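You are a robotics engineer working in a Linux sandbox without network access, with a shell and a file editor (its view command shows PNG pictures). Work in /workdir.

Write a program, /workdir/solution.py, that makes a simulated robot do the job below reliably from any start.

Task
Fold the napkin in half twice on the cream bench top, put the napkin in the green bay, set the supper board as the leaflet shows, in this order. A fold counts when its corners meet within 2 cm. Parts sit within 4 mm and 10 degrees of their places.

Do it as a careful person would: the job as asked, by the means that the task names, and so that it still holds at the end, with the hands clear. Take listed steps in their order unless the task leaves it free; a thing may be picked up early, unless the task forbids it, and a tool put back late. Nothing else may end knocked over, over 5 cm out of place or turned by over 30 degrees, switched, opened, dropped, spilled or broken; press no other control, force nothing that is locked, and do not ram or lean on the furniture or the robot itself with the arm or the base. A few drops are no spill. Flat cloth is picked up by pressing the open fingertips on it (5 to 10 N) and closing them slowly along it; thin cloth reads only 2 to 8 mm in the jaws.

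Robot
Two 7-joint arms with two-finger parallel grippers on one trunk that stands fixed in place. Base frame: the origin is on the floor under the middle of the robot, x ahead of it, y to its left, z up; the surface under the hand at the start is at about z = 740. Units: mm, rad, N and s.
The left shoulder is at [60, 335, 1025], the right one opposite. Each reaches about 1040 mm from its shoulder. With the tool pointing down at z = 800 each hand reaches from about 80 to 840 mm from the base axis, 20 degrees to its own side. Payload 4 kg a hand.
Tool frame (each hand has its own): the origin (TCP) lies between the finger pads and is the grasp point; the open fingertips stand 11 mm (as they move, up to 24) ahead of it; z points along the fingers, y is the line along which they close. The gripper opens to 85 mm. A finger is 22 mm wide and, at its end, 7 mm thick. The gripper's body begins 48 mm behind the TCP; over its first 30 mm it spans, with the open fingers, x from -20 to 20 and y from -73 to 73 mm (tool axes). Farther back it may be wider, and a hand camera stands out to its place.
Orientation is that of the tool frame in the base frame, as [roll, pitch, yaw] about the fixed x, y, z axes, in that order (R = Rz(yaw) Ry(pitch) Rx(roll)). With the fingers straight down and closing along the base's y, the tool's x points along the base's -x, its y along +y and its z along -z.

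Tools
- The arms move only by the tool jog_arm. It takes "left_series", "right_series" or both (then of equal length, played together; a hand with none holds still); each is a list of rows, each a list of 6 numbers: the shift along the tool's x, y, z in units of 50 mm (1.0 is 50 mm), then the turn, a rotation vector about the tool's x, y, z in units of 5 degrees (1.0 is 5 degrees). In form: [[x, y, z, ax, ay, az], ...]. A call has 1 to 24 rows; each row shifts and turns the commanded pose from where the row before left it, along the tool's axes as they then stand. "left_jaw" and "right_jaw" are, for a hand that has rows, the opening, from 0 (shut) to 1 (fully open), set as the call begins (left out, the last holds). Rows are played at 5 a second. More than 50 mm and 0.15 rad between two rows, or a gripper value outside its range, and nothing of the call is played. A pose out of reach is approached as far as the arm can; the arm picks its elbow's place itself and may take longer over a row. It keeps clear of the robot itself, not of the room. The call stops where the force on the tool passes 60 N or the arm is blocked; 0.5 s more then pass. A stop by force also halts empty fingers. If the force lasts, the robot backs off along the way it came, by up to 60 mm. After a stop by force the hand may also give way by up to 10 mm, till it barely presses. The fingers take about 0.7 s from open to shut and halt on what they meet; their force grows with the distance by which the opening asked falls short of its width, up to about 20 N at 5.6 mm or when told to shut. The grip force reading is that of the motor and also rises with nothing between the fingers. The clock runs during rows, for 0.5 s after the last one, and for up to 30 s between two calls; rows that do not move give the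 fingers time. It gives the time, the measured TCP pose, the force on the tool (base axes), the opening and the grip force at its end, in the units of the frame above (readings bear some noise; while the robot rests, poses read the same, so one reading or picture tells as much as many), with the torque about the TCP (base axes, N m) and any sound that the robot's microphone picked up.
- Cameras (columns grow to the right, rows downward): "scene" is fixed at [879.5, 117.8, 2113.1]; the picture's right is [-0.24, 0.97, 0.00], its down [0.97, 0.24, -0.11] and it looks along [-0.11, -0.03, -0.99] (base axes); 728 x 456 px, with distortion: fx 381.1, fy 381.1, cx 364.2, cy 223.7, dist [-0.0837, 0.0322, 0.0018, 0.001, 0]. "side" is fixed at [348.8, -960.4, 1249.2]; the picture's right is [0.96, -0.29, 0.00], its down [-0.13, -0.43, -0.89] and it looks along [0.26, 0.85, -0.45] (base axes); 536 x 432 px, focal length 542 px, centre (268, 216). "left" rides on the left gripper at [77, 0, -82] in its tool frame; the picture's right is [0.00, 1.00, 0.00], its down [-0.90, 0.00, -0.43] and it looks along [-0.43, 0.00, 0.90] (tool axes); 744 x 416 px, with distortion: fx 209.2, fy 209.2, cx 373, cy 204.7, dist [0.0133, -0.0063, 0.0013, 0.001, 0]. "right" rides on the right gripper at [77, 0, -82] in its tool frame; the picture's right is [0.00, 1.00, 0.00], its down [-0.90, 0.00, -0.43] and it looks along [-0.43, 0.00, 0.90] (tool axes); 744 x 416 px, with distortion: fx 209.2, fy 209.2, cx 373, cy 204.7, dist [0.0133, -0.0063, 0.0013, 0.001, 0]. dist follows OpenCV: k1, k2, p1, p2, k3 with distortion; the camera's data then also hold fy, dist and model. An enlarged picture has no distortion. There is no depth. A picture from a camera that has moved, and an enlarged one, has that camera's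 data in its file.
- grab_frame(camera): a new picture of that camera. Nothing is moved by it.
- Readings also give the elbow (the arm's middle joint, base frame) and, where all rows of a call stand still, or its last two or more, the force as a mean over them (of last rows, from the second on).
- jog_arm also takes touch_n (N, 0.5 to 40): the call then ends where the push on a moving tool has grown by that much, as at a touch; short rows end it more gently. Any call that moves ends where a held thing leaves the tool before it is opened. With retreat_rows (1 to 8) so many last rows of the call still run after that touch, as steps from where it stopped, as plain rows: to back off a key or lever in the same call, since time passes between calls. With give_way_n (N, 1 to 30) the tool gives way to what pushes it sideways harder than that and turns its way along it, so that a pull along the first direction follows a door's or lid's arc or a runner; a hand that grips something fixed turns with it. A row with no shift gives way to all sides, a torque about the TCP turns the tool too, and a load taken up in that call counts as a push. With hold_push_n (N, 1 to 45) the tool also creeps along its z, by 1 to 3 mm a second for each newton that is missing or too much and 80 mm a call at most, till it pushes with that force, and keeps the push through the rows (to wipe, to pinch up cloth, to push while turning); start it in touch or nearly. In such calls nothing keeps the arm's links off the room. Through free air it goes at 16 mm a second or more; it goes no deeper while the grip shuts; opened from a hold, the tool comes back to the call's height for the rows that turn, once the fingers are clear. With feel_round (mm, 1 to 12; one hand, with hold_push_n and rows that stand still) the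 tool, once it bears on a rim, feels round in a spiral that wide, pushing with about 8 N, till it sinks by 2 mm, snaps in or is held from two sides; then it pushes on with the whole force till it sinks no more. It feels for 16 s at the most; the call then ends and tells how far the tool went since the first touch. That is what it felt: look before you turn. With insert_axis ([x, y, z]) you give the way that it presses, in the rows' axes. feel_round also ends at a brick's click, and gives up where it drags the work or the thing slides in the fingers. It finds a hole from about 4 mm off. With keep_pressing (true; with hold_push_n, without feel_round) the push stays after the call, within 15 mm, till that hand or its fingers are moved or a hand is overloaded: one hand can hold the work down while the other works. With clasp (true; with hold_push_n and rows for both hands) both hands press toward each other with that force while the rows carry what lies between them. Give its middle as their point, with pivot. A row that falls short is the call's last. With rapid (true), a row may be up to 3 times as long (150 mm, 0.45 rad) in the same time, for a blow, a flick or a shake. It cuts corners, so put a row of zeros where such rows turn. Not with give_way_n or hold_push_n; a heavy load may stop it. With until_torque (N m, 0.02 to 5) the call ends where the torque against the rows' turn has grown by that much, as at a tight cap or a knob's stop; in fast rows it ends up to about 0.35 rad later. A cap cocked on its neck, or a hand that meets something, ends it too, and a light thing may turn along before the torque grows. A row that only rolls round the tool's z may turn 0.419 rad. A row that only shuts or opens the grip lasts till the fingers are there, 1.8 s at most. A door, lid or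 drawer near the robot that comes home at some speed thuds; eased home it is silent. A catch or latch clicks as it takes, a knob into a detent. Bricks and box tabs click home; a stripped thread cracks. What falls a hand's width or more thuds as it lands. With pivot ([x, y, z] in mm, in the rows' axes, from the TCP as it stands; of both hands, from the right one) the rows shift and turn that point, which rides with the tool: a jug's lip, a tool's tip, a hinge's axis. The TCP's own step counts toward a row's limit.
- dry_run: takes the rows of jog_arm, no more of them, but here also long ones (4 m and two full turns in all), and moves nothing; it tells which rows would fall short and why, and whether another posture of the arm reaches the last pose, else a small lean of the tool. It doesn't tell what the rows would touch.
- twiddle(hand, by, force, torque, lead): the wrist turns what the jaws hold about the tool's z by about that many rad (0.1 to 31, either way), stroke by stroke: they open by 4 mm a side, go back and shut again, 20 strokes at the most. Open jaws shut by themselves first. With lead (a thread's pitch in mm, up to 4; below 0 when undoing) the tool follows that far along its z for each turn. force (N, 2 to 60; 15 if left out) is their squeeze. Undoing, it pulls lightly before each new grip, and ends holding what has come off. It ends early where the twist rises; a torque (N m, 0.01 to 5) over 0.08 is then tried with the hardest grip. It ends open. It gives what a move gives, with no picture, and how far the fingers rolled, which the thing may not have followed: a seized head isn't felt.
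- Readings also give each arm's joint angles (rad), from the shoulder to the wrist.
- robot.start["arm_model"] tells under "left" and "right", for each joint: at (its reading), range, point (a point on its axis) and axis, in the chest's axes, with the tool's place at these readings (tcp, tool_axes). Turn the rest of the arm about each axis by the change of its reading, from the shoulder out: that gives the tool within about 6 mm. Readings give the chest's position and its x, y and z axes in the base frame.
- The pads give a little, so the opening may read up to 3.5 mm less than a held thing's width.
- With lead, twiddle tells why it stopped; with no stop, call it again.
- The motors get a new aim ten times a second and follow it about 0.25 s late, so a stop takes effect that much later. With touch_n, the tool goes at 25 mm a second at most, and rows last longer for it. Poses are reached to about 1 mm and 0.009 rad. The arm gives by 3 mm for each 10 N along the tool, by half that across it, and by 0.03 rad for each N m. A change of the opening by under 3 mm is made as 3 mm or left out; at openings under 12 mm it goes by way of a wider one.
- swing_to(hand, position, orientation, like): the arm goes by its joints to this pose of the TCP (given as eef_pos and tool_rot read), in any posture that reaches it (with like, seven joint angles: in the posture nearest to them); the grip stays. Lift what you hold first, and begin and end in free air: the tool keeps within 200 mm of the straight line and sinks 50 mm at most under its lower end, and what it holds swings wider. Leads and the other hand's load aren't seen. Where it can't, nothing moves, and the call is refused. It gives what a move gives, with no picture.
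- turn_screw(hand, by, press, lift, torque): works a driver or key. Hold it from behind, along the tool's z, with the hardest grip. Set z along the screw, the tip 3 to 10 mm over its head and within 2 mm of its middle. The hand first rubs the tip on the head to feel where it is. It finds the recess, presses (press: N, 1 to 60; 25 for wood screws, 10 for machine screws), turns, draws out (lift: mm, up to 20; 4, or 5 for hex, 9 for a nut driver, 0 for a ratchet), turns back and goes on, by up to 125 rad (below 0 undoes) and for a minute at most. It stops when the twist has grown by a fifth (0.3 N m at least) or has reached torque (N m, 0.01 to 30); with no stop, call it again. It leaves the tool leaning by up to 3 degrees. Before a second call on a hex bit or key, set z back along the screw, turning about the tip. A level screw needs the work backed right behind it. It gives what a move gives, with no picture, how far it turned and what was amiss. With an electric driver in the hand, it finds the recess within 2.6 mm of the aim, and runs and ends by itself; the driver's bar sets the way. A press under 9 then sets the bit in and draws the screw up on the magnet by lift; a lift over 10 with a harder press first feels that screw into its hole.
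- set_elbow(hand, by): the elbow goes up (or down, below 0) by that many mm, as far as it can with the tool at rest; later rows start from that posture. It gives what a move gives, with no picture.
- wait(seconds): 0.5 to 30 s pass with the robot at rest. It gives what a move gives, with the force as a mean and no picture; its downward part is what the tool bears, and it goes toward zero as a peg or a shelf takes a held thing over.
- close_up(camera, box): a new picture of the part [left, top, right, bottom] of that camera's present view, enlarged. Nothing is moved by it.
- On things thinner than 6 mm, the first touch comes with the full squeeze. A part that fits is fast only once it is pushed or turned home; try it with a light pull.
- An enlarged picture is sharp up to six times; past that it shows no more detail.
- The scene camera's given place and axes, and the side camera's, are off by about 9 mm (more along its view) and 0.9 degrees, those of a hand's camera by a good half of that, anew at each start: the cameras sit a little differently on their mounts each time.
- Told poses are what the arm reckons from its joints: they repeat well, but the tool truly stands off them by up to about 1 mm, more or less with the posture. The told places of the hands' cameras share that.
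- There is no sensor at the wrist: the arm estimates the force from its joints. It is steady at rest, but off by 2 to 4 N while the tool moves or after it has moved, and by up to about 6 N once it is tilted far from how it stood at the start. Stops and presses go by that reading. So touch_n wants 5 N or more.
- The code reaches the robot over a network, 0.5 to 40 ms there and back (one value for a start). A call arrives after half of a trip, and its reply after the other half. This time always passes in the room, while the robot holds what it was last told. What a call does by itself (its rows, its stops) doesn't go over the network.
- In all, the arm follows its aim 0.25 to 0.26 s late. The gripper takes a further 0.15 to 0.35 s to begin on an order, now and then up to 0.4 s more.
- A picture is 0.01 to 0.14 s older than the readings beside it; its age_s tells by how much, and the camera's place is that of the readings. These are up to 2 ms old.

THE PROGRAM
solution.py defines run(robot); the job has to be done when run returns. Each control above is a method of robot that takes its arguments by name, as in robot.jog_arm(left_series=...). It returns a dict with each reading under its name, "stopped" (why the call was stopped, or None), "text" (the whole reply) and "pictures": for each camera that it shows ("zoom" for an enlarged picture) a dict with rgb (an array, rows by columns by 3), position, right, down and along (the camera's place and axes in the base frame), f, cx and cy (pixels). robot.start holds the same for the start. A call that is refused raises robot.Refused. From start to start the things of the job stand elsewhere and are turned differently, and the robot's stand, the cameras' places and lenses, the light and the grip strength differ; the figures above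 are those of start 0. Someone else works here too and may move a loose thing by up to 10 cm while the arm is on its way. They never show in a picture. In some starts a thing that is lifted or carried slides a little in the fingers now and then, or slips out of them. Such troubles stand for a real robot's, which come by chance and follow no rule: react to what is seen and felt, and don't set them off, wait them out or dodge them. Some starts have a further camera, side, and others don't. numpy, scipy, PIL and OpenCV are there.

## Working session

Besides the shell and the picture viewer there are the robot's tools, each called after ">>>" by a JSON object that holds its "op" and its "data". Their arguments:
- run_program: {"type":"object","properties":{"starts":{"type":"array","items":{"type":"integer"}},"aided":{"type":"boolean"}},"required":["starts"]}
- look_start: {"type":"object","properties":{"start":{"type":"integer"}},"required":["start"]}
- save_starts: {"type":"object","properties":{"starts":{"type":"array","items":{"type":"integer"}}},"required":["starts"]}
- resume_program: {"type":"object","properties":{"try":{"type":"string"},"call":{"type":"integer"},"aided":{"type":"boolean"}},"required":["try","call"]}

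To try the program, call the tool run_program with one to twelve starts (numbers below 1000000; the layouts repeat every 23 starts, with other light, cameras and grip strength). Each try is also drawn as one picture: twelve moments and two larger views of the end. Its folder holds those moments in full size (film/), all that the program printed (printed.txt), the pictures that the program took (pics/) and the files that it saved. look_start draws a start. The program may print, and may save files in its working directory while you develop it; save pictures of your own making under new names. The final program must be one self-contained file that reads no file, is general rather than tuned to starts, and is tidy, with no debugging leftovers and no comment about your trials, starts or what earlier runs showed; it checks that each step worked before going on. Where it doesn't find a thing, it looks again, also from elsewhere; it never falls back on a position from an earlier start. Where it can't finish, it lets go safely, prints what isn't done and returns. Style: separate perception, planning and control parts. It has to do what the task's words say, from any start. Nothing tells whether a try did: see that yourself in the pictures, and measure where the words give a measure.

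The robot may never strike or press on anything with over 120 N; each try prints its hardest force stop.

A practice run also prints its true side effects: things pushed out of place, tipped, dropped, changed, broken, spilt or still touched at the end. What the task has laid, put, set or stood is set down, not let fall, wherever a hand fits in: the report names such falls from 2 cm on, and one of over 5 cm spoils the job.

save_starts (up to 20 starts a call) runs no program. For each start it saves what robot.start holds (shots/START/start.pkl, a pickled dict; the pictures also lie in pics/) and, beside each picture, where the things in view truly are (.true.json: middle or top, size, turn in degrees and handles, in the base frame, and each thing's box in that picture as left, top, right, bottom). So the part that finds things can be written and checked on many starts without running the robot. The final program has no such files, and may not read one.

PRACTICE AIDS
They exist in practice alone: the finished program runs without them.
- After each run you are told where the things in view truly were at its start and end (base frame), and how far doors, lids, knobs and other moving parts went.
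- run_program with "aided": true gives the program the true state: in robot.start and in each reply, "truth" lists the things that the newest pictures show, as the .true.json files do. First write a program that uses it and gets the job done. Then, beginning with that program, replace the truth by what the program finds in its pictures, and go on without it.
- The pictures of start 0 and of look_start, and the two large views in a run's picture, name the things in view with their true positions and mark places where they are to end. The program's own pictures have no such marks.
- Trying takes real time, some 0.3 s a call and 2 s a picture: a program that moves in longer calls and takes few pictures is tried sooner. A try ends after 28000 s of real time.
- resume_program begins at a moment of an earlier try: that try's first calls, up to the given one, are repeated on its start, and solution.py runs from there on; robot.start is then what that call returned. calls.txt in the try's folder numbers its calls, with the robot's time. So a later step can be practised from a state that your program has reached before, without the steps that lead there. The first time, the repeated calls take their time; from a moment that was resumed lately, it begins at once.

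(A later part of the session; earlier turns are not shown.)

```bash
cd /workdir; cp -r src src_123; python3 final.py; grep -n "DBG\|truth\|open(" solution.py | head; cp solution.py sol_123.py; cat src/8_job_board.py
```

```text
undefined set()
unused set()
lines 2805 longest 139
# ======================================================================================
# The job
# ======================================================================================

class Workplace:
    """Finds the bench and the board, and calibrates the hands' cameras on the board."""

    def __init__(self, rig):
        self.rig = rig
        rig.rest(*HANDS)
        rough = self.search_board()
        seats = rough.out([105, 0, DECK])
        self.near, self.far = sorted(HANDS, key=lambda hand: norm(seats - rig.arms[hand].shoulder))
        self.board = self.calibrate(rough)
        self.bench = self.locate_bench()

    def search_board(self):
        rig = self.rig
        board = find_board(rig.look("scene"))
        for hand, side in ((hand, side) for side in (0.0, 0.7, -0.7) for hand in HANDS):
            if board is not None:
                return board
            spot = above(rig.arms[hand].shoulder + 650 * toward(side))
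            board = find_board(rig.view_from_above(hand, spot, 520, 600))
            rig.rest(hand)
        raise Failure("the supper board was not found")

    def overview(self, hand, board):
        """A view of the whole board, from which the camera's colour cast is taken."""
        rig = self.rig
        view = rig.view_from_above(hand, board.p, 420, 200)
        rig.tints[hand] += bench_colour(view, board) - BENCH_COLOUR
        return view

    def calibrate(self, board):
        rig, hand = self.rig, self.near
        for _ in range(3):
            views = [self.overview(hand, board)]
            board = find_board(views[0]) or board
            board, _, _ = fit_board(views, board, rig.mounts[hand], (16, 8))
            seats = board.out([105, 0, DECK])
            views += [rig.view_from_above(hand, seats, 260, 105, turn, lean)
                      for turn, lean in ((0, 0.25), (1.2, 0.1), (-1.2, 0.1))]
            board, mount, agree = fit_board(views, board, rig.mounts[hand], (12, 8, 4, 3, 2), free_mount=True)
            if agree > 700:
                break
        else:
            raise Failure("the hand's camera could not be calibrated on the board")
        rig.mounts[hand] = mount
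        rig.rest(hand)
        views = [self.overview(self.far, board), rig.view_from_above(self.far, board.p, 300, 140, lean=0.3)]
        _, mount, agree = fit_board(views, board, np.zeros(6), (16, 10, 6, 3, 2), False, True)
        if agree > 250:
            rig.mounts[self.far] = mount
        rig.rest(self.far)
        return board

    def locate_bench(self):
        """The bench from the fixed camera, shifted by that camera's error at the board."""
        view = self.rig.look("scene")
        seen = find_board(view) or self.board
        self.rig.tints["scene"] += bench_colour(view, seen) - BENCH_COLOUR
        return find_bench(view, seen).moved(self.board.p - seen.p)

    def follow_board(self, hand, point):
        """Follows the board, which is loose, in a hand's view round a point on it. Returns whether it showed."""
        view, fits = self.rig.look(hand, point + lathe(((95, 0),), 8)), []
        for reaches in ((3, 2), (12, 6, 3, 2)):
            board, _, agree = fit_board([view], self.board, self.rig.mounts[hand], reaches)
            DBG("  refit", reaches, agree, board.p - self.board.p)
            fits.append((agree, board))
            if agree > 100:
                break
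        agree, board = max(fits, key=price)
        if agree > 55:
            self.board = board
        return agree > 55

    def relocate_board(self, hand):
        """Finds the board anew, wherever it has been pushed."""
        rig = self.rig
        rig.rest(other(hand))
        whole = rig.view_from_above(hand, self.board.p, 440, 290)
        board = find_board(whole) or self.board
        close = rig.view_from_above(hand, board.out([105, 0, DECK]), 280, 130, lean=0.25)
        board, _, agree = fit_board([whole, close], board, rig.mounts[hand], (16, 8, 4, 2))
        DBG("  relocated", agree, board.p - self.board.p)
        if agree > 120:
            self.board = board


@dataclass
class Hold:
    """A part in a hand: its pose in the tool, and that pose as the hand's camera alone would have it."""
    step: Step
    plan: Transfer
    shape: Kind
    pose: Pose
    seen: Pose


class Setter:
    """Sets the loose parts on the board."""

    def __init__(self, place):
        self.place, self.rig = place, place.rig
        self.loose, self.phantoms = [], []
        self.seated = {}    # the part that each finished step has set
        self.free_spot = None
        self.upset = set()  # the tall kinds that may have toppled

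    def world(self, without=None):
        parts = [part for part in (*self.loose, *self.seated.values()) if part is not without]
        return Surroundings(self.place.bench, self.place.board, parts)

    def follow_board(self, hand, step, empty=False):
        """Keeps up with the board, and with what stands on it, near a step's seat. An empty hand may go and search for it."""
        place, before = self.place, self.place.board
        if not place.follow_board(hand, step.pose(before).p) and empty:
            back = self.rig.pose(hand)
            place.relocate_board(hand)
            self.rig.travel(hand, back)
            self.rig.pause([hand])
        if norm(step.pose(place.board).p - step.pose(before).p) > 2:
            for part in self.seated.values():
                part.pose = place.board @ before.inverse() @ part.pose

    def add_loose(self, part):
        self.loose = [old for old in self.loose if not same_spot(old, part)] + [part]

    def suspect(self, kind):
        """From now on a tall part of this kind is also looked for lying down."""
        self.upset = {kind} if kind.waist else set()

    def note(self, view):
        """Brings the list of loose parts up to date with a view."""
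        board = self.place.board
        for part in filter(None, find_parts(view, board) + [find_toppled(view, board, kind) for kind in self.upset]):
            local = self.place.bench.into(part.pose.p)[:2]
            on_bench = np.all(np.abs(local) < np.array(BENCH_SIZE) / 2 + 10) and not (part.toppled and local[0] > LEAFLET_FOOT)
            doubtful = part.support < 0.45 and any(same_spot(part, ghost) for ghost in self.phantoms)
            if on_bench and not doubtful and not any(same_spot(part, done) for done in self.seated.values()):
                self.add_loose(part)

    def survey(self, wanted):
        """Looks over the bench from one place after another till the wanted kinds are found."""
        board, bench = self.place.board, self.place.bench
        middle = bench.into(board.p)
        spots = ((-120, 70), (-40, -240), (-150, -120), (-100, 260), (80, -280), (0, 0), (-150, -330), (60, 300))
        for x, y in spots:
            spot = bench.out(middle + [x, y, 0])
            hand = min(HANDS, key=lambda name: norm(spot - self.rig.arms[name].shoulder)
                       + 150 * (name != self.place.near))
            self.rig.rest(other(hand))
            self.note(self.rig.view_from_above(hand, spot, 400, 230))
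            if all(sum(part.kind is kind for part in self.loose) >= wanted.count(kind) for kind in wanted):
                return

    def seat_pose(self, step):
        """Where a part belongs; one that goes on another follows that one's place."""
        pose = step.pose(self.place.board)
        if step.stacked:
            pose.p[:2] = self.seated[LEAFLET[LEAFLET.index(step) - 1]].pose.p[:2]
        return pose

    def next_stop(self, step, part):
        """The step itself; but a part that may lie askew on the board is first stood on the bench."""
        board = self.place.board
        if (self.free_spot is None or not floor_height(board, part.pose.p)
                or norm(part.pose.p - step.pose(board).p) < 2.0 or part.pose.p[2] > TOP + DECK + RIM):
            return step
        return Step(step.kind, tuple(board.into(self.free_spot.p)), play=0, turn=self.free_spot.yaw - board.yaw)

    def sight(self, hand, part):
        """A close look at a resting part. Returns it as it lies, or None if it isn't there."""
        view = self.rig.look(hand, surround(part, 17))
        return with_ends(view, with_star_turn(view, track_part(view, part, resting_motions(part.kind, part.toppled))))

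    def stand_up(self, part):
        """Stands a toppled part up again, or lays it so that this can be done next."""
        rig, kind = self.rig, replace(part.kind, grip_width=2 * part.kind.radius)
        self.loose = [old for old in self.loose if old.kind is not part.kind]
        hand = min(HANDS, key=lambda name: norm(part.pose.p - rig.arms[name].shoulder))
        rig.rest(other(hand))
        view = rig.view_from_above(hand, part.pose.out([0, 0, kind.waist]), 210, 90, lean=0.15)
        part = find_toppled(view, self.place.board, part.kind)
        DBG("  toppled", part and (part.pose.p, round(np.degrees(bearing(part.pose.R[:, 2]))), round(part.support, 2)))
        if part is None:
            return
        for plan in plan_righting(rig.arms, self.world(), part)[:10]:
            hand, hover = plan.hand, plan.grasp.raised(HOVER)
            if rig.could_follow(hand, rig.way(hand, hover)[::2] + [hover, plan.grasp] + plan.way):
                break
        else:
            raise Failure(f"the {kind.name} has toppled where it cannot be stood up")
        DBG("  righting", hand, "leans", [round(np.degrees(np.arccos(-p.R[2, 2]))) for p in (plan.grasp, plan.way[-1])], plan.goal.p, "stands" if plan.goal.R[2, 2] > 0.5 else "lies")
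        rig.rest(other(hand))
        rig.travel(hand, hover, opening=kind.grip_width + 1.5 * SPARE)
        rig.pause([hand])
        seen = self.sight(hand, part)
        DBG("  seen", seen and (seen.pose.p - part.pose.p, round(seen.support, 2)))
        if seen is not None and rig.is_at(hand, hover):
            rig.move(hand, plan.grasp.raised(2 * kind.radius), step=20)
            rig.touch(hand, seen.pose @ part.pose.inverse() @ plan.grasp, 2, step=4)
            rig.grip([hand], kind.grip_width - 10)
            DBG("  gripped", rig.width(hand), rig.pose(hand).p - plan.grasp.p)
            if abs(rig.width(hand) + 1 - kind.grip_width) < 4:
                arrived = rig.thread({hand: plan.way}, step=20)
                if not arrived:
                    rig.move(hand, plan.way[0], step=20)
                rig.touch(hand, (plan.release if arrived else plan.grasp).raised(-5), 7)
                DBG("  down", arrived, rig.width(hand), rig.pose(hand).p - plan.release.p)
                self.add_loose(Part(part.kind, plan.goal if arrived else part.pose, 2.0))
            self.let_go(hand, kind)
        rig.rest(hand)

    def approach(self, step):
        """Brings a hand over the part, as it lies when the hand gets there.

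        Returns the part, the step that it takes next, and the plan for that.
        """
        rig, kind = self.rig, step.kind
        for _ in range(10):
            if not any(part.kind is kind for part in self.loose):
                self.suspect(kind)
                self.survey([kind])
            part = max((part for part in self.loose if part.kind is kind),
                       key=lambda part: part.support, default=None)
            if part is None:
                break
            if part.toppled:
                self.stand_up(part)
                continue
            plan = plan_transfer(rig.arms, self.world(part), part, self.seat_pose(self.next_stop(step, part)))
            rig.rest(other(plan.hand))
            rig.travel(plan.hand, plan.grasp(part).raised(HOVER), opening=kind.grip_width + SPARE)
            rig.pause([plan.hand])
            self.loose.remove(part)
            self.note(rig.look(plan.hand, part.pose.p + lathe(((150, 0),), 8)))
            close = self.sight(plan.hand, part)
            DBG("  approach", kind.name, plan.hand, close and (close.pose.p - part.pose.p, round(close.support, 2)))
            if close is not None and not any(seen.kind is kind and seen.toppled and seen.support > close.support
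                                             for seen in self.loose):
                self.add_loose(close)
                stop, arm = self.next_stop(step, close), {plan.hand: rig.arms[plan.hand]}
                return close, stop, plan_transfer(arm, self.world(close), close, self.seat_pose(stop))
            self.phantoms.append(part)
        raise Failure(f"the {kind.name} was not found")

    def pick(self, step):
        """Takes hold of a part. Returns the hold, or None if that failed."""
        rig, kind = self.rig, step.kind
        part, stop, plan = self.approach(step)
        hand = plan.hand
        rig.travel(hand, plan.grasp(part).raised(HOVER), clear=0)
        rig.move(hand, plan.grasp(part).raised(kind.height - kind.grip_height + 10), step=30)
        rig.pause([hand])
        seen, hold = self.sight(hand, part), None
        if seen is not None and norm(seen.pose.p - part.pose.p) < 3:
            grasp = plan.grasp(part).moved((seen.pose.p - part.pose.p) / 2)
            rig.touch(hand, grasp, 2, step=4)
            if norm(rig.pose(hand).p - grasp.p) < 4:
                for opening in closing_steps(kind):
                    rig.grip([hand], opening)
                hold = self.measure_hold(stop, plan, part)
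        if hold is None:
            DBG("  pick failed", seen and seen.pose.p - part.pose.p, rig.width(hand), rig.pose(hand).p - plan.grasp(part).p)
            self.let_go(hand, kind)
            return None
        self.loose.remove(part)
        if not floor_height(self.place.board, part.pose.p):
            self.free_spot = part.pose
        return hold

    def measure_hold(self, step, plan, part):
        """How a part that still rests on its surface sits between the closed fingers."""
        rig, hand, kind = self.rig, plan.hand, part.kind
        tool = rig.pose(hand)
        if kind is not PIE and abs(rig.width(hand) + 1 - kind.grip_width) > 4:
            return None
        pose = Pose(part.pose.p, spin(plan.pick_yaw))
        shape = squeezed(kind, tool.R[:, 1] @ pose.R, rig.width(hand))
        view = rig.look(hand, surround(part, 12))
        rested = track_part(view, Part(shape, pose), resting_motions(kind))
        DBG("  hold", rig.width(hand), rig.reading[hand + "_grasp_force"], rested and (tool.R.T @ (rested.pose.p - pose.p), round(rested.support, 2)))
        if rested is None:
            return None
        seen = fit_outlines(view, shape, rested.pose, sliding_motions(kind, tool))
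        return Hold(step, plan, shape, tool.inverse() @ rested.pose, tool.inverse() @ seen.pose)

    def still_held(self, hold):
        """Looks at the part in the hand, and takes in how far it has slid."""
        rig, hand, kind = self.rig, hold.plan.hand, hold.step.kind
        rig.pause([hand])
        if kind is not PIE and rig.width(hand) < closing_steps(kind)[-1] + 3:
            DBG("  lost", rig.width(hand), (rig.pose(hand) @ hold.pose).p)
            return False
        tool = rig.pose(hand)
        before = Part(hold.shape, tool @ hold.seen)
        view = rig.look(hand, surround(before, 16))
        motions = sliding_motions(kind, tool)
        now = track_part(view, before, motions)
        if now is None:
            DBG("  lost or unseen", rig.width(hand), (rig.pose(hand) @ hold.pose).p)
            return kind is not PIE
        still = fit_outlines(view, hold.shape, before.pose, motions[1:2], (1.5, 1.0))
        slide = tool.inverse() @ now.pose @ hold.seen.inverse()
        DBG("  held", rig.width(hand), slide.out(hold.seen.p) - hold.seen.p, np.degrees(rotvec(slide.R))[1].round(1), round(now.support, 2), round(still.support, 2), TRUE(kind, tool @ hold.pose, tool))
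        if still.support < (0.85 if kind is CARROT else 0.7) * now.support:
            hold.pose, hold.seen = slide @ hold.pose, slide @ hold.seen
        return True

    def let_go(self, hand, kind):
        """Eases off, so that the fingers drag nothing as they open, and draws back."""
        rig = self.rig
        rig.move(hand, rig.pose(hand).raised(1.5))
        if kind is CARROT:      # its slot leaves the fingers no room to open
            rig.grip([hand], rig.width(hand) + 4.3)
            across = rig.pose(hand).R[:, 1]
            rig.move(hand, rig.pose(hand).moved(14 * unit(UP - across[2] * across)), step=4)
        rig.grip([hand], kind.grip_width + SPARE)
        rig.move(hand, rig.pose(hand).raised(HOVER), step=20)
        rig.pause([hand])

    def target(self, hold):
        """The tool's pose with the held part in its seat; a little short of it if the part will roll off a lower finger."""
        seat = self.seat_pose(hold.step)
        tool = Pose(seat.p, spin(seat.yaw + hold.plan.seat_turn)) @ hold.pose.inverse()
        across = tool.R[:, 1]
        return tool.moved(-12 * across[2] * flat(across)) if hold.step.kind is CARROT else tool

    def carry(self, hold):
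        """Takes a part, as low as is clear, to just over its seat. Returns whether it is still held."""
        rig, hand, step = self.rig, hold.plan.hand, hold.step
        rig.move(hand, rig.pose(hand).raised(10), step=5)
        for _ in range(4):
            if not self.still_held(hold):
                return False
            start, end = rig.pose(hand), self.target(hold).raised(step.sink + 14)
            load = np.vstack([gripper_points(step.kind.grip_width), hold.pose.out(footprint(step.kind))])
            way = plan_carry(rig.arms[hand], self.world(), [start, *rig.way(hand, end)], load)
            DBG("  lift", [round(pose.out(load)[:, 2].min() - TOP) for pose in way[::2]])
            if not rig.move(hand, *way, step=30):
                break
        return self.still_held(hold)

    def lower(self, hold):
        """Lowers a part into its seat, trying a little to each side if it meets the rim."""
        rig, hand, step = self.rig, hold.plan.hand, hold.step
        for x, y in ((0, 0), (0, 0), (1, 0), (-1, 0), (0, 1), (0, -1), (2, 0), (-2, 0), (0, 0)):
            if (x, y) == (0, 0):
                rig.move(hand, self.target(hold).raised(step.sink + 14), step=10)
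                if not self.still_held(hold):
                    return
                if step in LEAFLET:
                    self.follow_board(hand, step)
            target = self.target(hold)
            target = target.moved(step.play * flat(target.R @ [x, y, 0]))
            tips = target.out(gripper_points(step.kind.grip_width))[:, 2].min() - TOP
            depth = min(5.0, tips - 0.6 - (DECK + RIM) * (step in LEAFLET))     # the fingers stay over the rims
            rig.settle(hand, target.raised(step.sink + 4), step=12)
            rig.touch(hand, target.raised(-depth), depth + 2, step=1.5 if step.sink < 10 else 2.5)
            DBG("  gap", (x, y), round(depth, 1), rig.pose(hand).p - target.p, rig.reading[hand + "_ft_force"])
            if rig.pose(hand).p[2] - target.p[2] < max(2.8, step.sink / 3) or not step.play:
                return
            rig.move(hand, rig.pose(hand).raised(3))
        rig.touch(hand, self.target(hold), 0)

    def is_seated(self, step, part, near, degrees):
        seat = step.pose(self.place.board)
        turn = wrap(part.pose.yaw - seat.yaw, step.kind.period) if step.kind.period else 0.0
        DBG("  seated", seat.into(part.pose.p), round(np.degrees(turn)), round(part.support, 2))
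        return norm(part.pose.p - seat.p) < max(near, 3.5 * step.stacked) and abs(turn) < np.radians(degrees)

    def put(self, hold, step):
        """Carries a held part to where it goes next and sets it down. Returns it as it then lies, if it is there."""
        hand = hold.plan.hand
        arrived = self.carry(hold)
        if arrived:
            self.lower(hold)
        last_seen = self.rig.pose(hand) @ hold.pose
        self.let_go(hand, step.kind)
        if arrived and hold.step is step:
            self.follow_board(hand, step, empty=True)
        part = self.sight(hand, Part(step.kind, self.seat_pose(hold.step)))
        DBG(step.kind.name, self.rig.reading["time"], part is not None)
        height = floor_height(self.place.board, last_seen.p)
        self.add_loose(part or Part(step.kind, Pose.level(last_seen.p, last_seen.yaw, height), 2.0))
        return part

    def set_part(self, step):
        part = None
        for attempt in range(9):
            hold = self.pick(step)
            if hold is not None:
                part = self.put(hold, step)
            if part is not None and self.is_seated(step, part, 3.1 + 0.12 * attempt, 7):
                self.loose = [old for old in self.loose if not same_spot(old, part)]
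                self.seated[step] = part
                self.upset.clear()
                return
            self.suspect(step.kind)
        raise Failure(f"the {step.kind.name} could not be set in its place")

    def inspect(self):
        """Looks the board over from several sides, and gives up as loose the parts that none shows in their seats."""
        rig, hand = self.rig, self.place.near
        doubted = [step for step in LEAFLET if step.kind not in (HOLDER, CANDLE)]     # the ring vouches for these
        rig.rest(other(hand))
        for turn, lean in ((0, 0.3), (0.9, 0.15), (-0.9, 0.15)):
            if doubted:
                rig.view_from_above(hand, self.place.board.out([105, 0, DECK]), 290, 130, turn, lean)
                self.follow_board(hand, LEAFLET[0], empty=True)
                seen = [self.sight(hand, self.seated[step]) for step in doubted]
                doubted = [step for step, part in zip(doubted, seen) if part is None or not self.is_seated(step, part, 3.7, 9)]
                DBG("INSPECT", [step.kind.name for step in doubted])
        for step in doubted:
            self.add_loose(self.seated.pop(step))

    def set_board(self):
        for _ in range(3):
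            for step in LEAFLET:
                if step not in self.seated:
                    self.set_part(step)
            self.inspect()
            if len(self.seated) == len(LEAFLET):
                return
        raise Failure("a part does not stay in its place")
```

```bash
cd /workdir; cat src/5_planning.py
```

```text
# ======================================================================================
# Planning
# ======================================================================================

OPENING = 85.0
WRIST = 310.0       # from the TCP back to the wrist
REACH = 715.0       # the farthest that the wrist should be from the shoulder
PAD = 11.0          # half a finger's width
HOVER = 75.0        # how far over its grasp a hand stops to look
SPARE = 12.0        # how much wider than a part the fingers open


def price(option):
    """The figure that an option is rated by, which comes first in it."""
    return option[0]


def tip_length(opening):
    """How far the fingertips stand ahead of the TCP."""
    return float(np.interp(opening, (0, 25, 42, 64, 85), (23.9, 23.9, 22.0, 17.6, 11.0)))


def tool_axes(side, lean=0.0, roll=0.0):
    """Fingers down and the camera toward `side`; a lean points the fingers that way too."""
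    return spin(side) @ rot([roll, 0, 0]) @ rot([0, -lean, 0]) @ np.diag([1.0, -1.0, -1.0])


class Arm:
    """What an arm can reach."""

    def __init__(self, model, chest):
        self.shoulder = np.array(model["point"][1]) + chest
        self.pan_sign = np.sign(model["axis"][0][2])
        self.roll_sign = np.sign(np.dot(model["axis"][6], model["tool_axes"][2]))

    def stretch(self, pose):
        return norm(pose.out([0, 0, -WRIST]) - self.shoulder)

    def reaches(self, *poses):
        return all(self.stretch(pose) < REACH for pose in poses)

    def outward(self, point):
        return bearing(point - self.shoulder)

    def span(self, points):
        return np.linalg.norm((points - self.shoulder)[..., :2], axis=-1)

    def posture(self, pose):
        """Rough joint angles for a pose, from which each joint has room: the elbow up and a little out.

        For a tool that is near level the forearm rolls outward, so that the wrist bends sideways.
        """
        level = 1 + pose.R[2, 2]
        pan = self.pan_sign * self.outward(pose.out([0, 0, -WRIST]))
        return [float(angle) for angle in (pan - 0.3, 0.8, -0.4, 1.8, 0.3 + 1.8 * level, 1.0, 0.0)]

    def way(self, start, goal, last_joint):
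        """Poses from start to goal that roll the wrist the way which keeps it off its stops."""
        change = Rotation.from_matrix(start.R.T @ goal.R).as_quat()
        twist = wrap(2 * np.arctan2(change[2], change[3]))
        swing = rotvec(start.R.T @ goal.R @ spin(-twist))
        drift = wrap(self.outward(goal.p) - self.outward(start.p))
        twist = min((twist, twist - np.sign(twist) * 2 * np.pi),
                    key=lambda turn: abs(last_joint + self.roll_sign * (turn + drift)))
        count = int(1 + np.hypot(twist, norm(swing)) / 0.28)
        return [Pose(start.p + share * (goal.p - start.p), start.R @ rot(share * swing) @ spin(share * twist))
                for share in np.arange(1, count + 1) / count]

    def rest_pose(self, lean=0.2):
        """A pose out of the way. The wrist stays where it is for any lean, and is about straight at 1.3."""
        side = np.sign(self.shoulder[1]) * 0.75
        return Pose(above(self.shoulder + 308 * toward(side), 664), tool_axes(side, lean)).along(0, 0, WRIST)

    def vantage(self, camera, point, distance, turn=0.0, lean=0.44, aim=0.12):
        """A tool pose whose camera faces the point from about this far, leaning as much as it must."""
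        side = self.outward(point)
        for extra in np.arange(0, 0.9, 0.04):
            axes = rot(-(lean + extra) * toward(side + np.pi / 2)) @ tool_axes(side + turn)
            sight = axes @ camera.R @ unit([0, -aim, 1])
            pose = Pose(point - distance * sight - axes @ camera.p, axes)
            if self.reaches(pose):
                break
        while not self.reaches(pose):
            pose = pose.moved(-10 * toward(side))
        return pose


def gripper_points(opening):
    """Points on the outside of the fingers, the gripper's body and the camera, in the tool frame."""
    tip, half = tip_length(opening), opening / 2
    sections = [(PAD, half, tip), (PAD, half + 7, tip), (PAD, half + 12, tip - 12), (PAD, half + 13, tip - 30),
                (18, half + 28, tip - 48), (20, 25, -48), (20, 73, -55), (38, 60, -90)]
    points = [(sx * x, sy * y, z) for x, y, z in sections for sx in (-1, 0, 1) for sy in (-1, 1)]
    points += [(x, y, z) for x, z in ((50, -72), (75, -64), (100, -72)) for y in (-24, 0, 24)]
    return np.array(points, float)


def columns(part):
    """Rows of x, y, radius and top z of upright cylinders that hold a part."""
    kind, pose = part.kind, part.pose
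    if kind is CARROT:
        centres = pose.out([(x, 0, 9) for x in np.linspace(-45, 45, 7)])
        return np.c_[centres[:, :2], np.linspace(15, 10, 7), centres[:, 2] + np.linspace(17, 7, 7)]
    centres = pose.out([(0, 0, h) for h in np.linspace(0, kind.height, 4)])
    top = centres[:, 2].max() + kind.radius * norm(pose.R[:2, 2])
    return np.c_[centres[:, :2], np.full(4, kind.radius), np.full(4, top)]


class Surroundings:
    """The things that a hand has to keep clear of."""

    def __init__(self, bench, board, parts):
        self.bench, self.board = bench, board
        self.columns = np.vstack([np.array([[0.0, 0.0, 0.0, 0.0]])] + [columns(part) for part in parts])

    def gaps(self, points, deck):
        """How far each point lies beside, and how far over, each part, the board (up to `deck`) and its bay."""
        local = self.board.into(points)
        aside = [np.linalg.norm(points[:, None, :2] - self.columns[:, :2], axis=2) - self.columns[:, 2],
                 (np.abs(local[:, :2]) - BOARD_HALF).max(1), np.abs(local[:, :2] - BAY_MIDDLE[:2]).max(1) - BAY_HALF - 6]
        return np.column_stack(aside), points[:, 2:] - np.r_[self.columns[:, 3], TOP + deck, TOP + BAY_WALL + 6]

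    def clearance(self, points):
        return float(np.maximum(*self.gaps(points, DECK - 4)).min())

    def lift(self, points, margin=13.0):
        """How much these points must rise to pass clear of everything."""
        aside, over = self.gaps(points, DECK + RIM)
        return float(np.max(margin - over[aside < margin], initial=0.0))

    def cost(self, points):
        """Grows as the points come near a thing, or near the leaflet at the back of the bench."""
        local = self.bench.into(points)
        beyond = max(0.0, np.max(local[:, 0] - 0.3 * local[:, 2]) - 30)
        clearance = self.clearance(points)
        return 0.03 * max(0.0, 12 - clearance) + 0.5 * max(0.0, 3 - clearance) + 0.01 * beyond


def grip_on(kind, side, lean, roll=0.0):
    """The tool's pose in a part's frame when it holds that part."""
    axes = tool_axes(side, lean, roll)
    tip = tip_length(kind.grip_width)
    contact = np.array([-np.clip(20 * np.sin(lean), -5, 5), 0, tip - 4])
    if kind is CARROT:
        pose = Pose(np.array([-4.0, 0, 9.6]) - axes @ contact, axes)
    else:
        pose = Pose(-axes @ contact, axes)
    lowest = pose.out(gripper_points(kind.grip_width + SPARE * (kind is CARROT))[:12])[:, 2].min()
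    if kind is CARROT:
        return pose.raised(np.clip(1.5 - lowest, -2, 2))
    return pose.raised(kind.grip_height - lowest)


@dataclass
class Transfer:
    """How a part is taken to its seat: by which hand and grip, and how it is turned at each end."""
    kind: Kind
    hand: str
    grip: Pose
    pick_yaw: float
    seat_turn: float

    def grasp(self, part):
        return Pose(part.pose.p, spin(self.pick_yaw)) @ self.grip


def plan_transfer(arms, world, part, seat):
    """The plainest way to take a part to its seat that is within reach and clear of other things."""
    kind = part.kind
    points = gripper_points(kind.grip_width + SPARE)
    if kind is CARROT:
        grips = [(side, lean, roll) for side in (0, np.pi) for lean in np.radians(np.arange(-30, 41, 10))
                 for roll in np.radians(np.arange(-30, 31, 5))]
    else:
        grips = [(0, lean, 0) for lean in np.radians(np.arange(0, 41, 4))]

    def rate(arm, grip, spot, yaw):
        tool = Pose(spot, spin(yaw)) @ grip
        off = wrap(tool.yaw - arm.outward(spot))
        if abs(off) > 2.4 or not arm.reaches(tool, tool.raised(70)):
            return np.inf
        return 0.12 * off ** 2 + world.cost(tool.out(points))

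    best, best_cost = None, np.inf
    for side, lean, roll in sorted(grips, key=lambda grip: abs(grip[1]) + 3 * abs(grip[2])):
        effort = abs(lean) + 3 * abs(roll)
        if effort > best_cost:
            break
        grip = grip_on(kind, side, lean, roll)
        for hand, arm in arms.items():
            turns = [0.0] if kind is CARROT else np.radians(np.arange(0, 360, 6))
            picks = [rate(arm, grip, part.pose.p, part.pose.yaw + turn) for turn in turns]
            places = [rate(arm, grip, seat.p, seat.yaw + turn) for turn in turns]
            costs = effort + np.add.outer(picks, places)
            if kind.period:
                costs[np.abs(wrap(np.subtract.outer(turns, turns), kind.period)) > 0.01] = np.inf
            pick, place = np.unravel_index(np.argmin(costs), costs.shape)
            if costs[pick, place] < best_cost:
                best_cost = costs[pick, place]
                best = Transfer(kind, hand, grip, part.pose.yaw + turns[pick], turns[place])
    if best is None:
        raise Failure(f"the {kind.name} is out of reach")
    return best


def plan_carry(arm, world, turning, load):
    """The tool's poses that take a load from the first to the last of the `turning` poses, with their turns.

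    The way goes round or over what stands between, as low as may be, since the load may slip out.
    """
    start, end = turning[0], turning[-1]
    floor = start.p[2] + TOP + 18 - start.out(load)[:, 2].min()
    options = []
    for via in [(start.p + end.p) / 2] + [end.p + reach * toward(turn * np.pi / 6) for reach in (120, 220) for turn in range(12)]:
        corners = np.array([flat(start.p), flat(via), flat(end.p)])
        ends = np.r_[0, np.cumsum(np.linalg.norm(np.diff(corners, axis=0), axis=1))]
        shares = np.linspace(0, 1, int(ends[-1] / 20) + len(turning))
        poses = []
        for share in shares:
            index, rest = divmod(min(share, 1 - 1e-9) * (len(turning) - 1), 1)
            point = [np.interp(share * ends[-1], ends, axis) for axis in corners.T]
            poses.append(Pose(point + floor * UP, turning[int(index)].blend(turning[int(index) + 1], rest).R))
        lifts = np.array([world.lift(pose.out(load)) for pose in poses])
        lifts[-1] = max(lifts[-1], end.p[2] - floor)
        lifts = (lifts - np.maximum(np.abs(shares - shares[:, None]) * ends[-1] - 20, 0)).max(1)
        poses = [pose.raised(lift) for pose, lift in zip(poses, lifts)]
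        brink = np.abs(world.bench.into([pose.p for pose in poses])[:, :2]) - np.divide(BENCH_SIZE, 2) + 50
        trouble = (np.maximum(brink, 0).sum(1) + [max(0.0, arm.stretch(pose) - REACH) for pose in poses]
                   + [100 * world.cost(pose.out(load)) for pose in poses])
        options.append((ends[-1] * np.mean(12 + lifts + 4 * trouble), poses + [end]))
    return min(options, key=price)[1]


@dataclass
class Righting:
    """How a toppled part is taken, the poses that turn it over, and where it then is."""
    hand: str
    grasp: Pose
    way: list
    release: Pose
    goal: Pose


def toppled_grasps(part):
    """Tool poses that hold a toppled part by its waist, the fingers leaning toward its foot."""
    kind, yaw = part.kind, bearing(part.pose.R[:, 2])
    waist, width = part.pose.out([0, 0, kind.waist]), 2 * kind.radius
    for side, lean in product((0, np.pi), np.radians(np.arange(-25, 66, 10))):
        tool = Pose(waist, rot(lean * toward(yaw + np.pi / 2)) @ tool_axes(yaw + side)).along(0, 0, 7 - tip_length(width))
        lowest = tool.out(gripper_points(width)[:12])[:, 2].min()
        yield tool.raised(max(0.0, waist[2] - kind.radius + 1.5 - lowest))


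def plan_righting(arms, world, part):
    """Ways to stand a toppled part up on the bench, the plainest first; the last only lay it with its top toward an arm."""
    kind = part.kind
    body = lathe(((kind.radius, 0), (kind.radius, kind.height)), 8)
    points = np.vstack([gripper_points(2 * kind.radius + SPARE), lathe(((48, -150), (56, -230)), 8)])
    middle = above(part.pose.out([0, 0, kind.waist]))
    spots = [spot for spot in [middle] + [middle + far * toward(turn * np.pi / 3) for far in (80, 160) for turn in range(6)]
             if np.all(np.abs(world.bench.into(spot)[:2]) < np.divide(BENCH_SIZE, 2) - 55) and world.clearance(spot + body) > 20]

    def rate(arm, tool):
        off, placed = wrap(tool.yaw - arm.outward(tool.p)), tool.out(points)
        if abs(off) > 2.4 or not arm.reaches(tool, tool.raised(70)) or placed[24:, 2].min() < TOP + 8:
            return np.inf
        return 0.12 * off ** 2 + world.cost(placed) + (1 + tool.R[2, 2]) ** 2

    options = []
    for (hand, arm), grasp in product(arms.items(), toppled_grasps(part)):
        effort, grip = rate(arm, grasp), part.pose.inverse() @ grasp
        goals = [(0, Pose.level(spot, turn * np.pi / 6)) for spot in spots for turn in range(12)]
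        goals += [(2 + abs(turn) / 2, lying(kind, spot + kind.radius * UP, arm.outward(spot) + np.pi + turn))
                  for spot in spots for turn in (-1.2, -0.6, 0, 0.6, 1.2)]
        cost, goal = min(((effort + extra + rate(arm, goal @ grip) + norm(flat(goal.p - middle)) / 400, goal)
                          for extra, goal in goals if effort < 4), key=price, default=(np.inf, None))
        if cost < 6:
            way = [grasp.blend(goal @ grip, share) for share in np.linspace(0, 1, 9)]
            loads = [pose.out(np.vstack([points, grip.into(body)])) for pose in way]
            lift = max(max(world.lift(load), TOP + 15 - load[:, 2].min()) for load in loads)
            options.append((cost, Righting(hand, grasp, [pose.raised(lift) for pose in way] + [way[-1].raised(8)], way[-1], goal)))
    return [plan for _, plan in sorted(options, key=price)]
```

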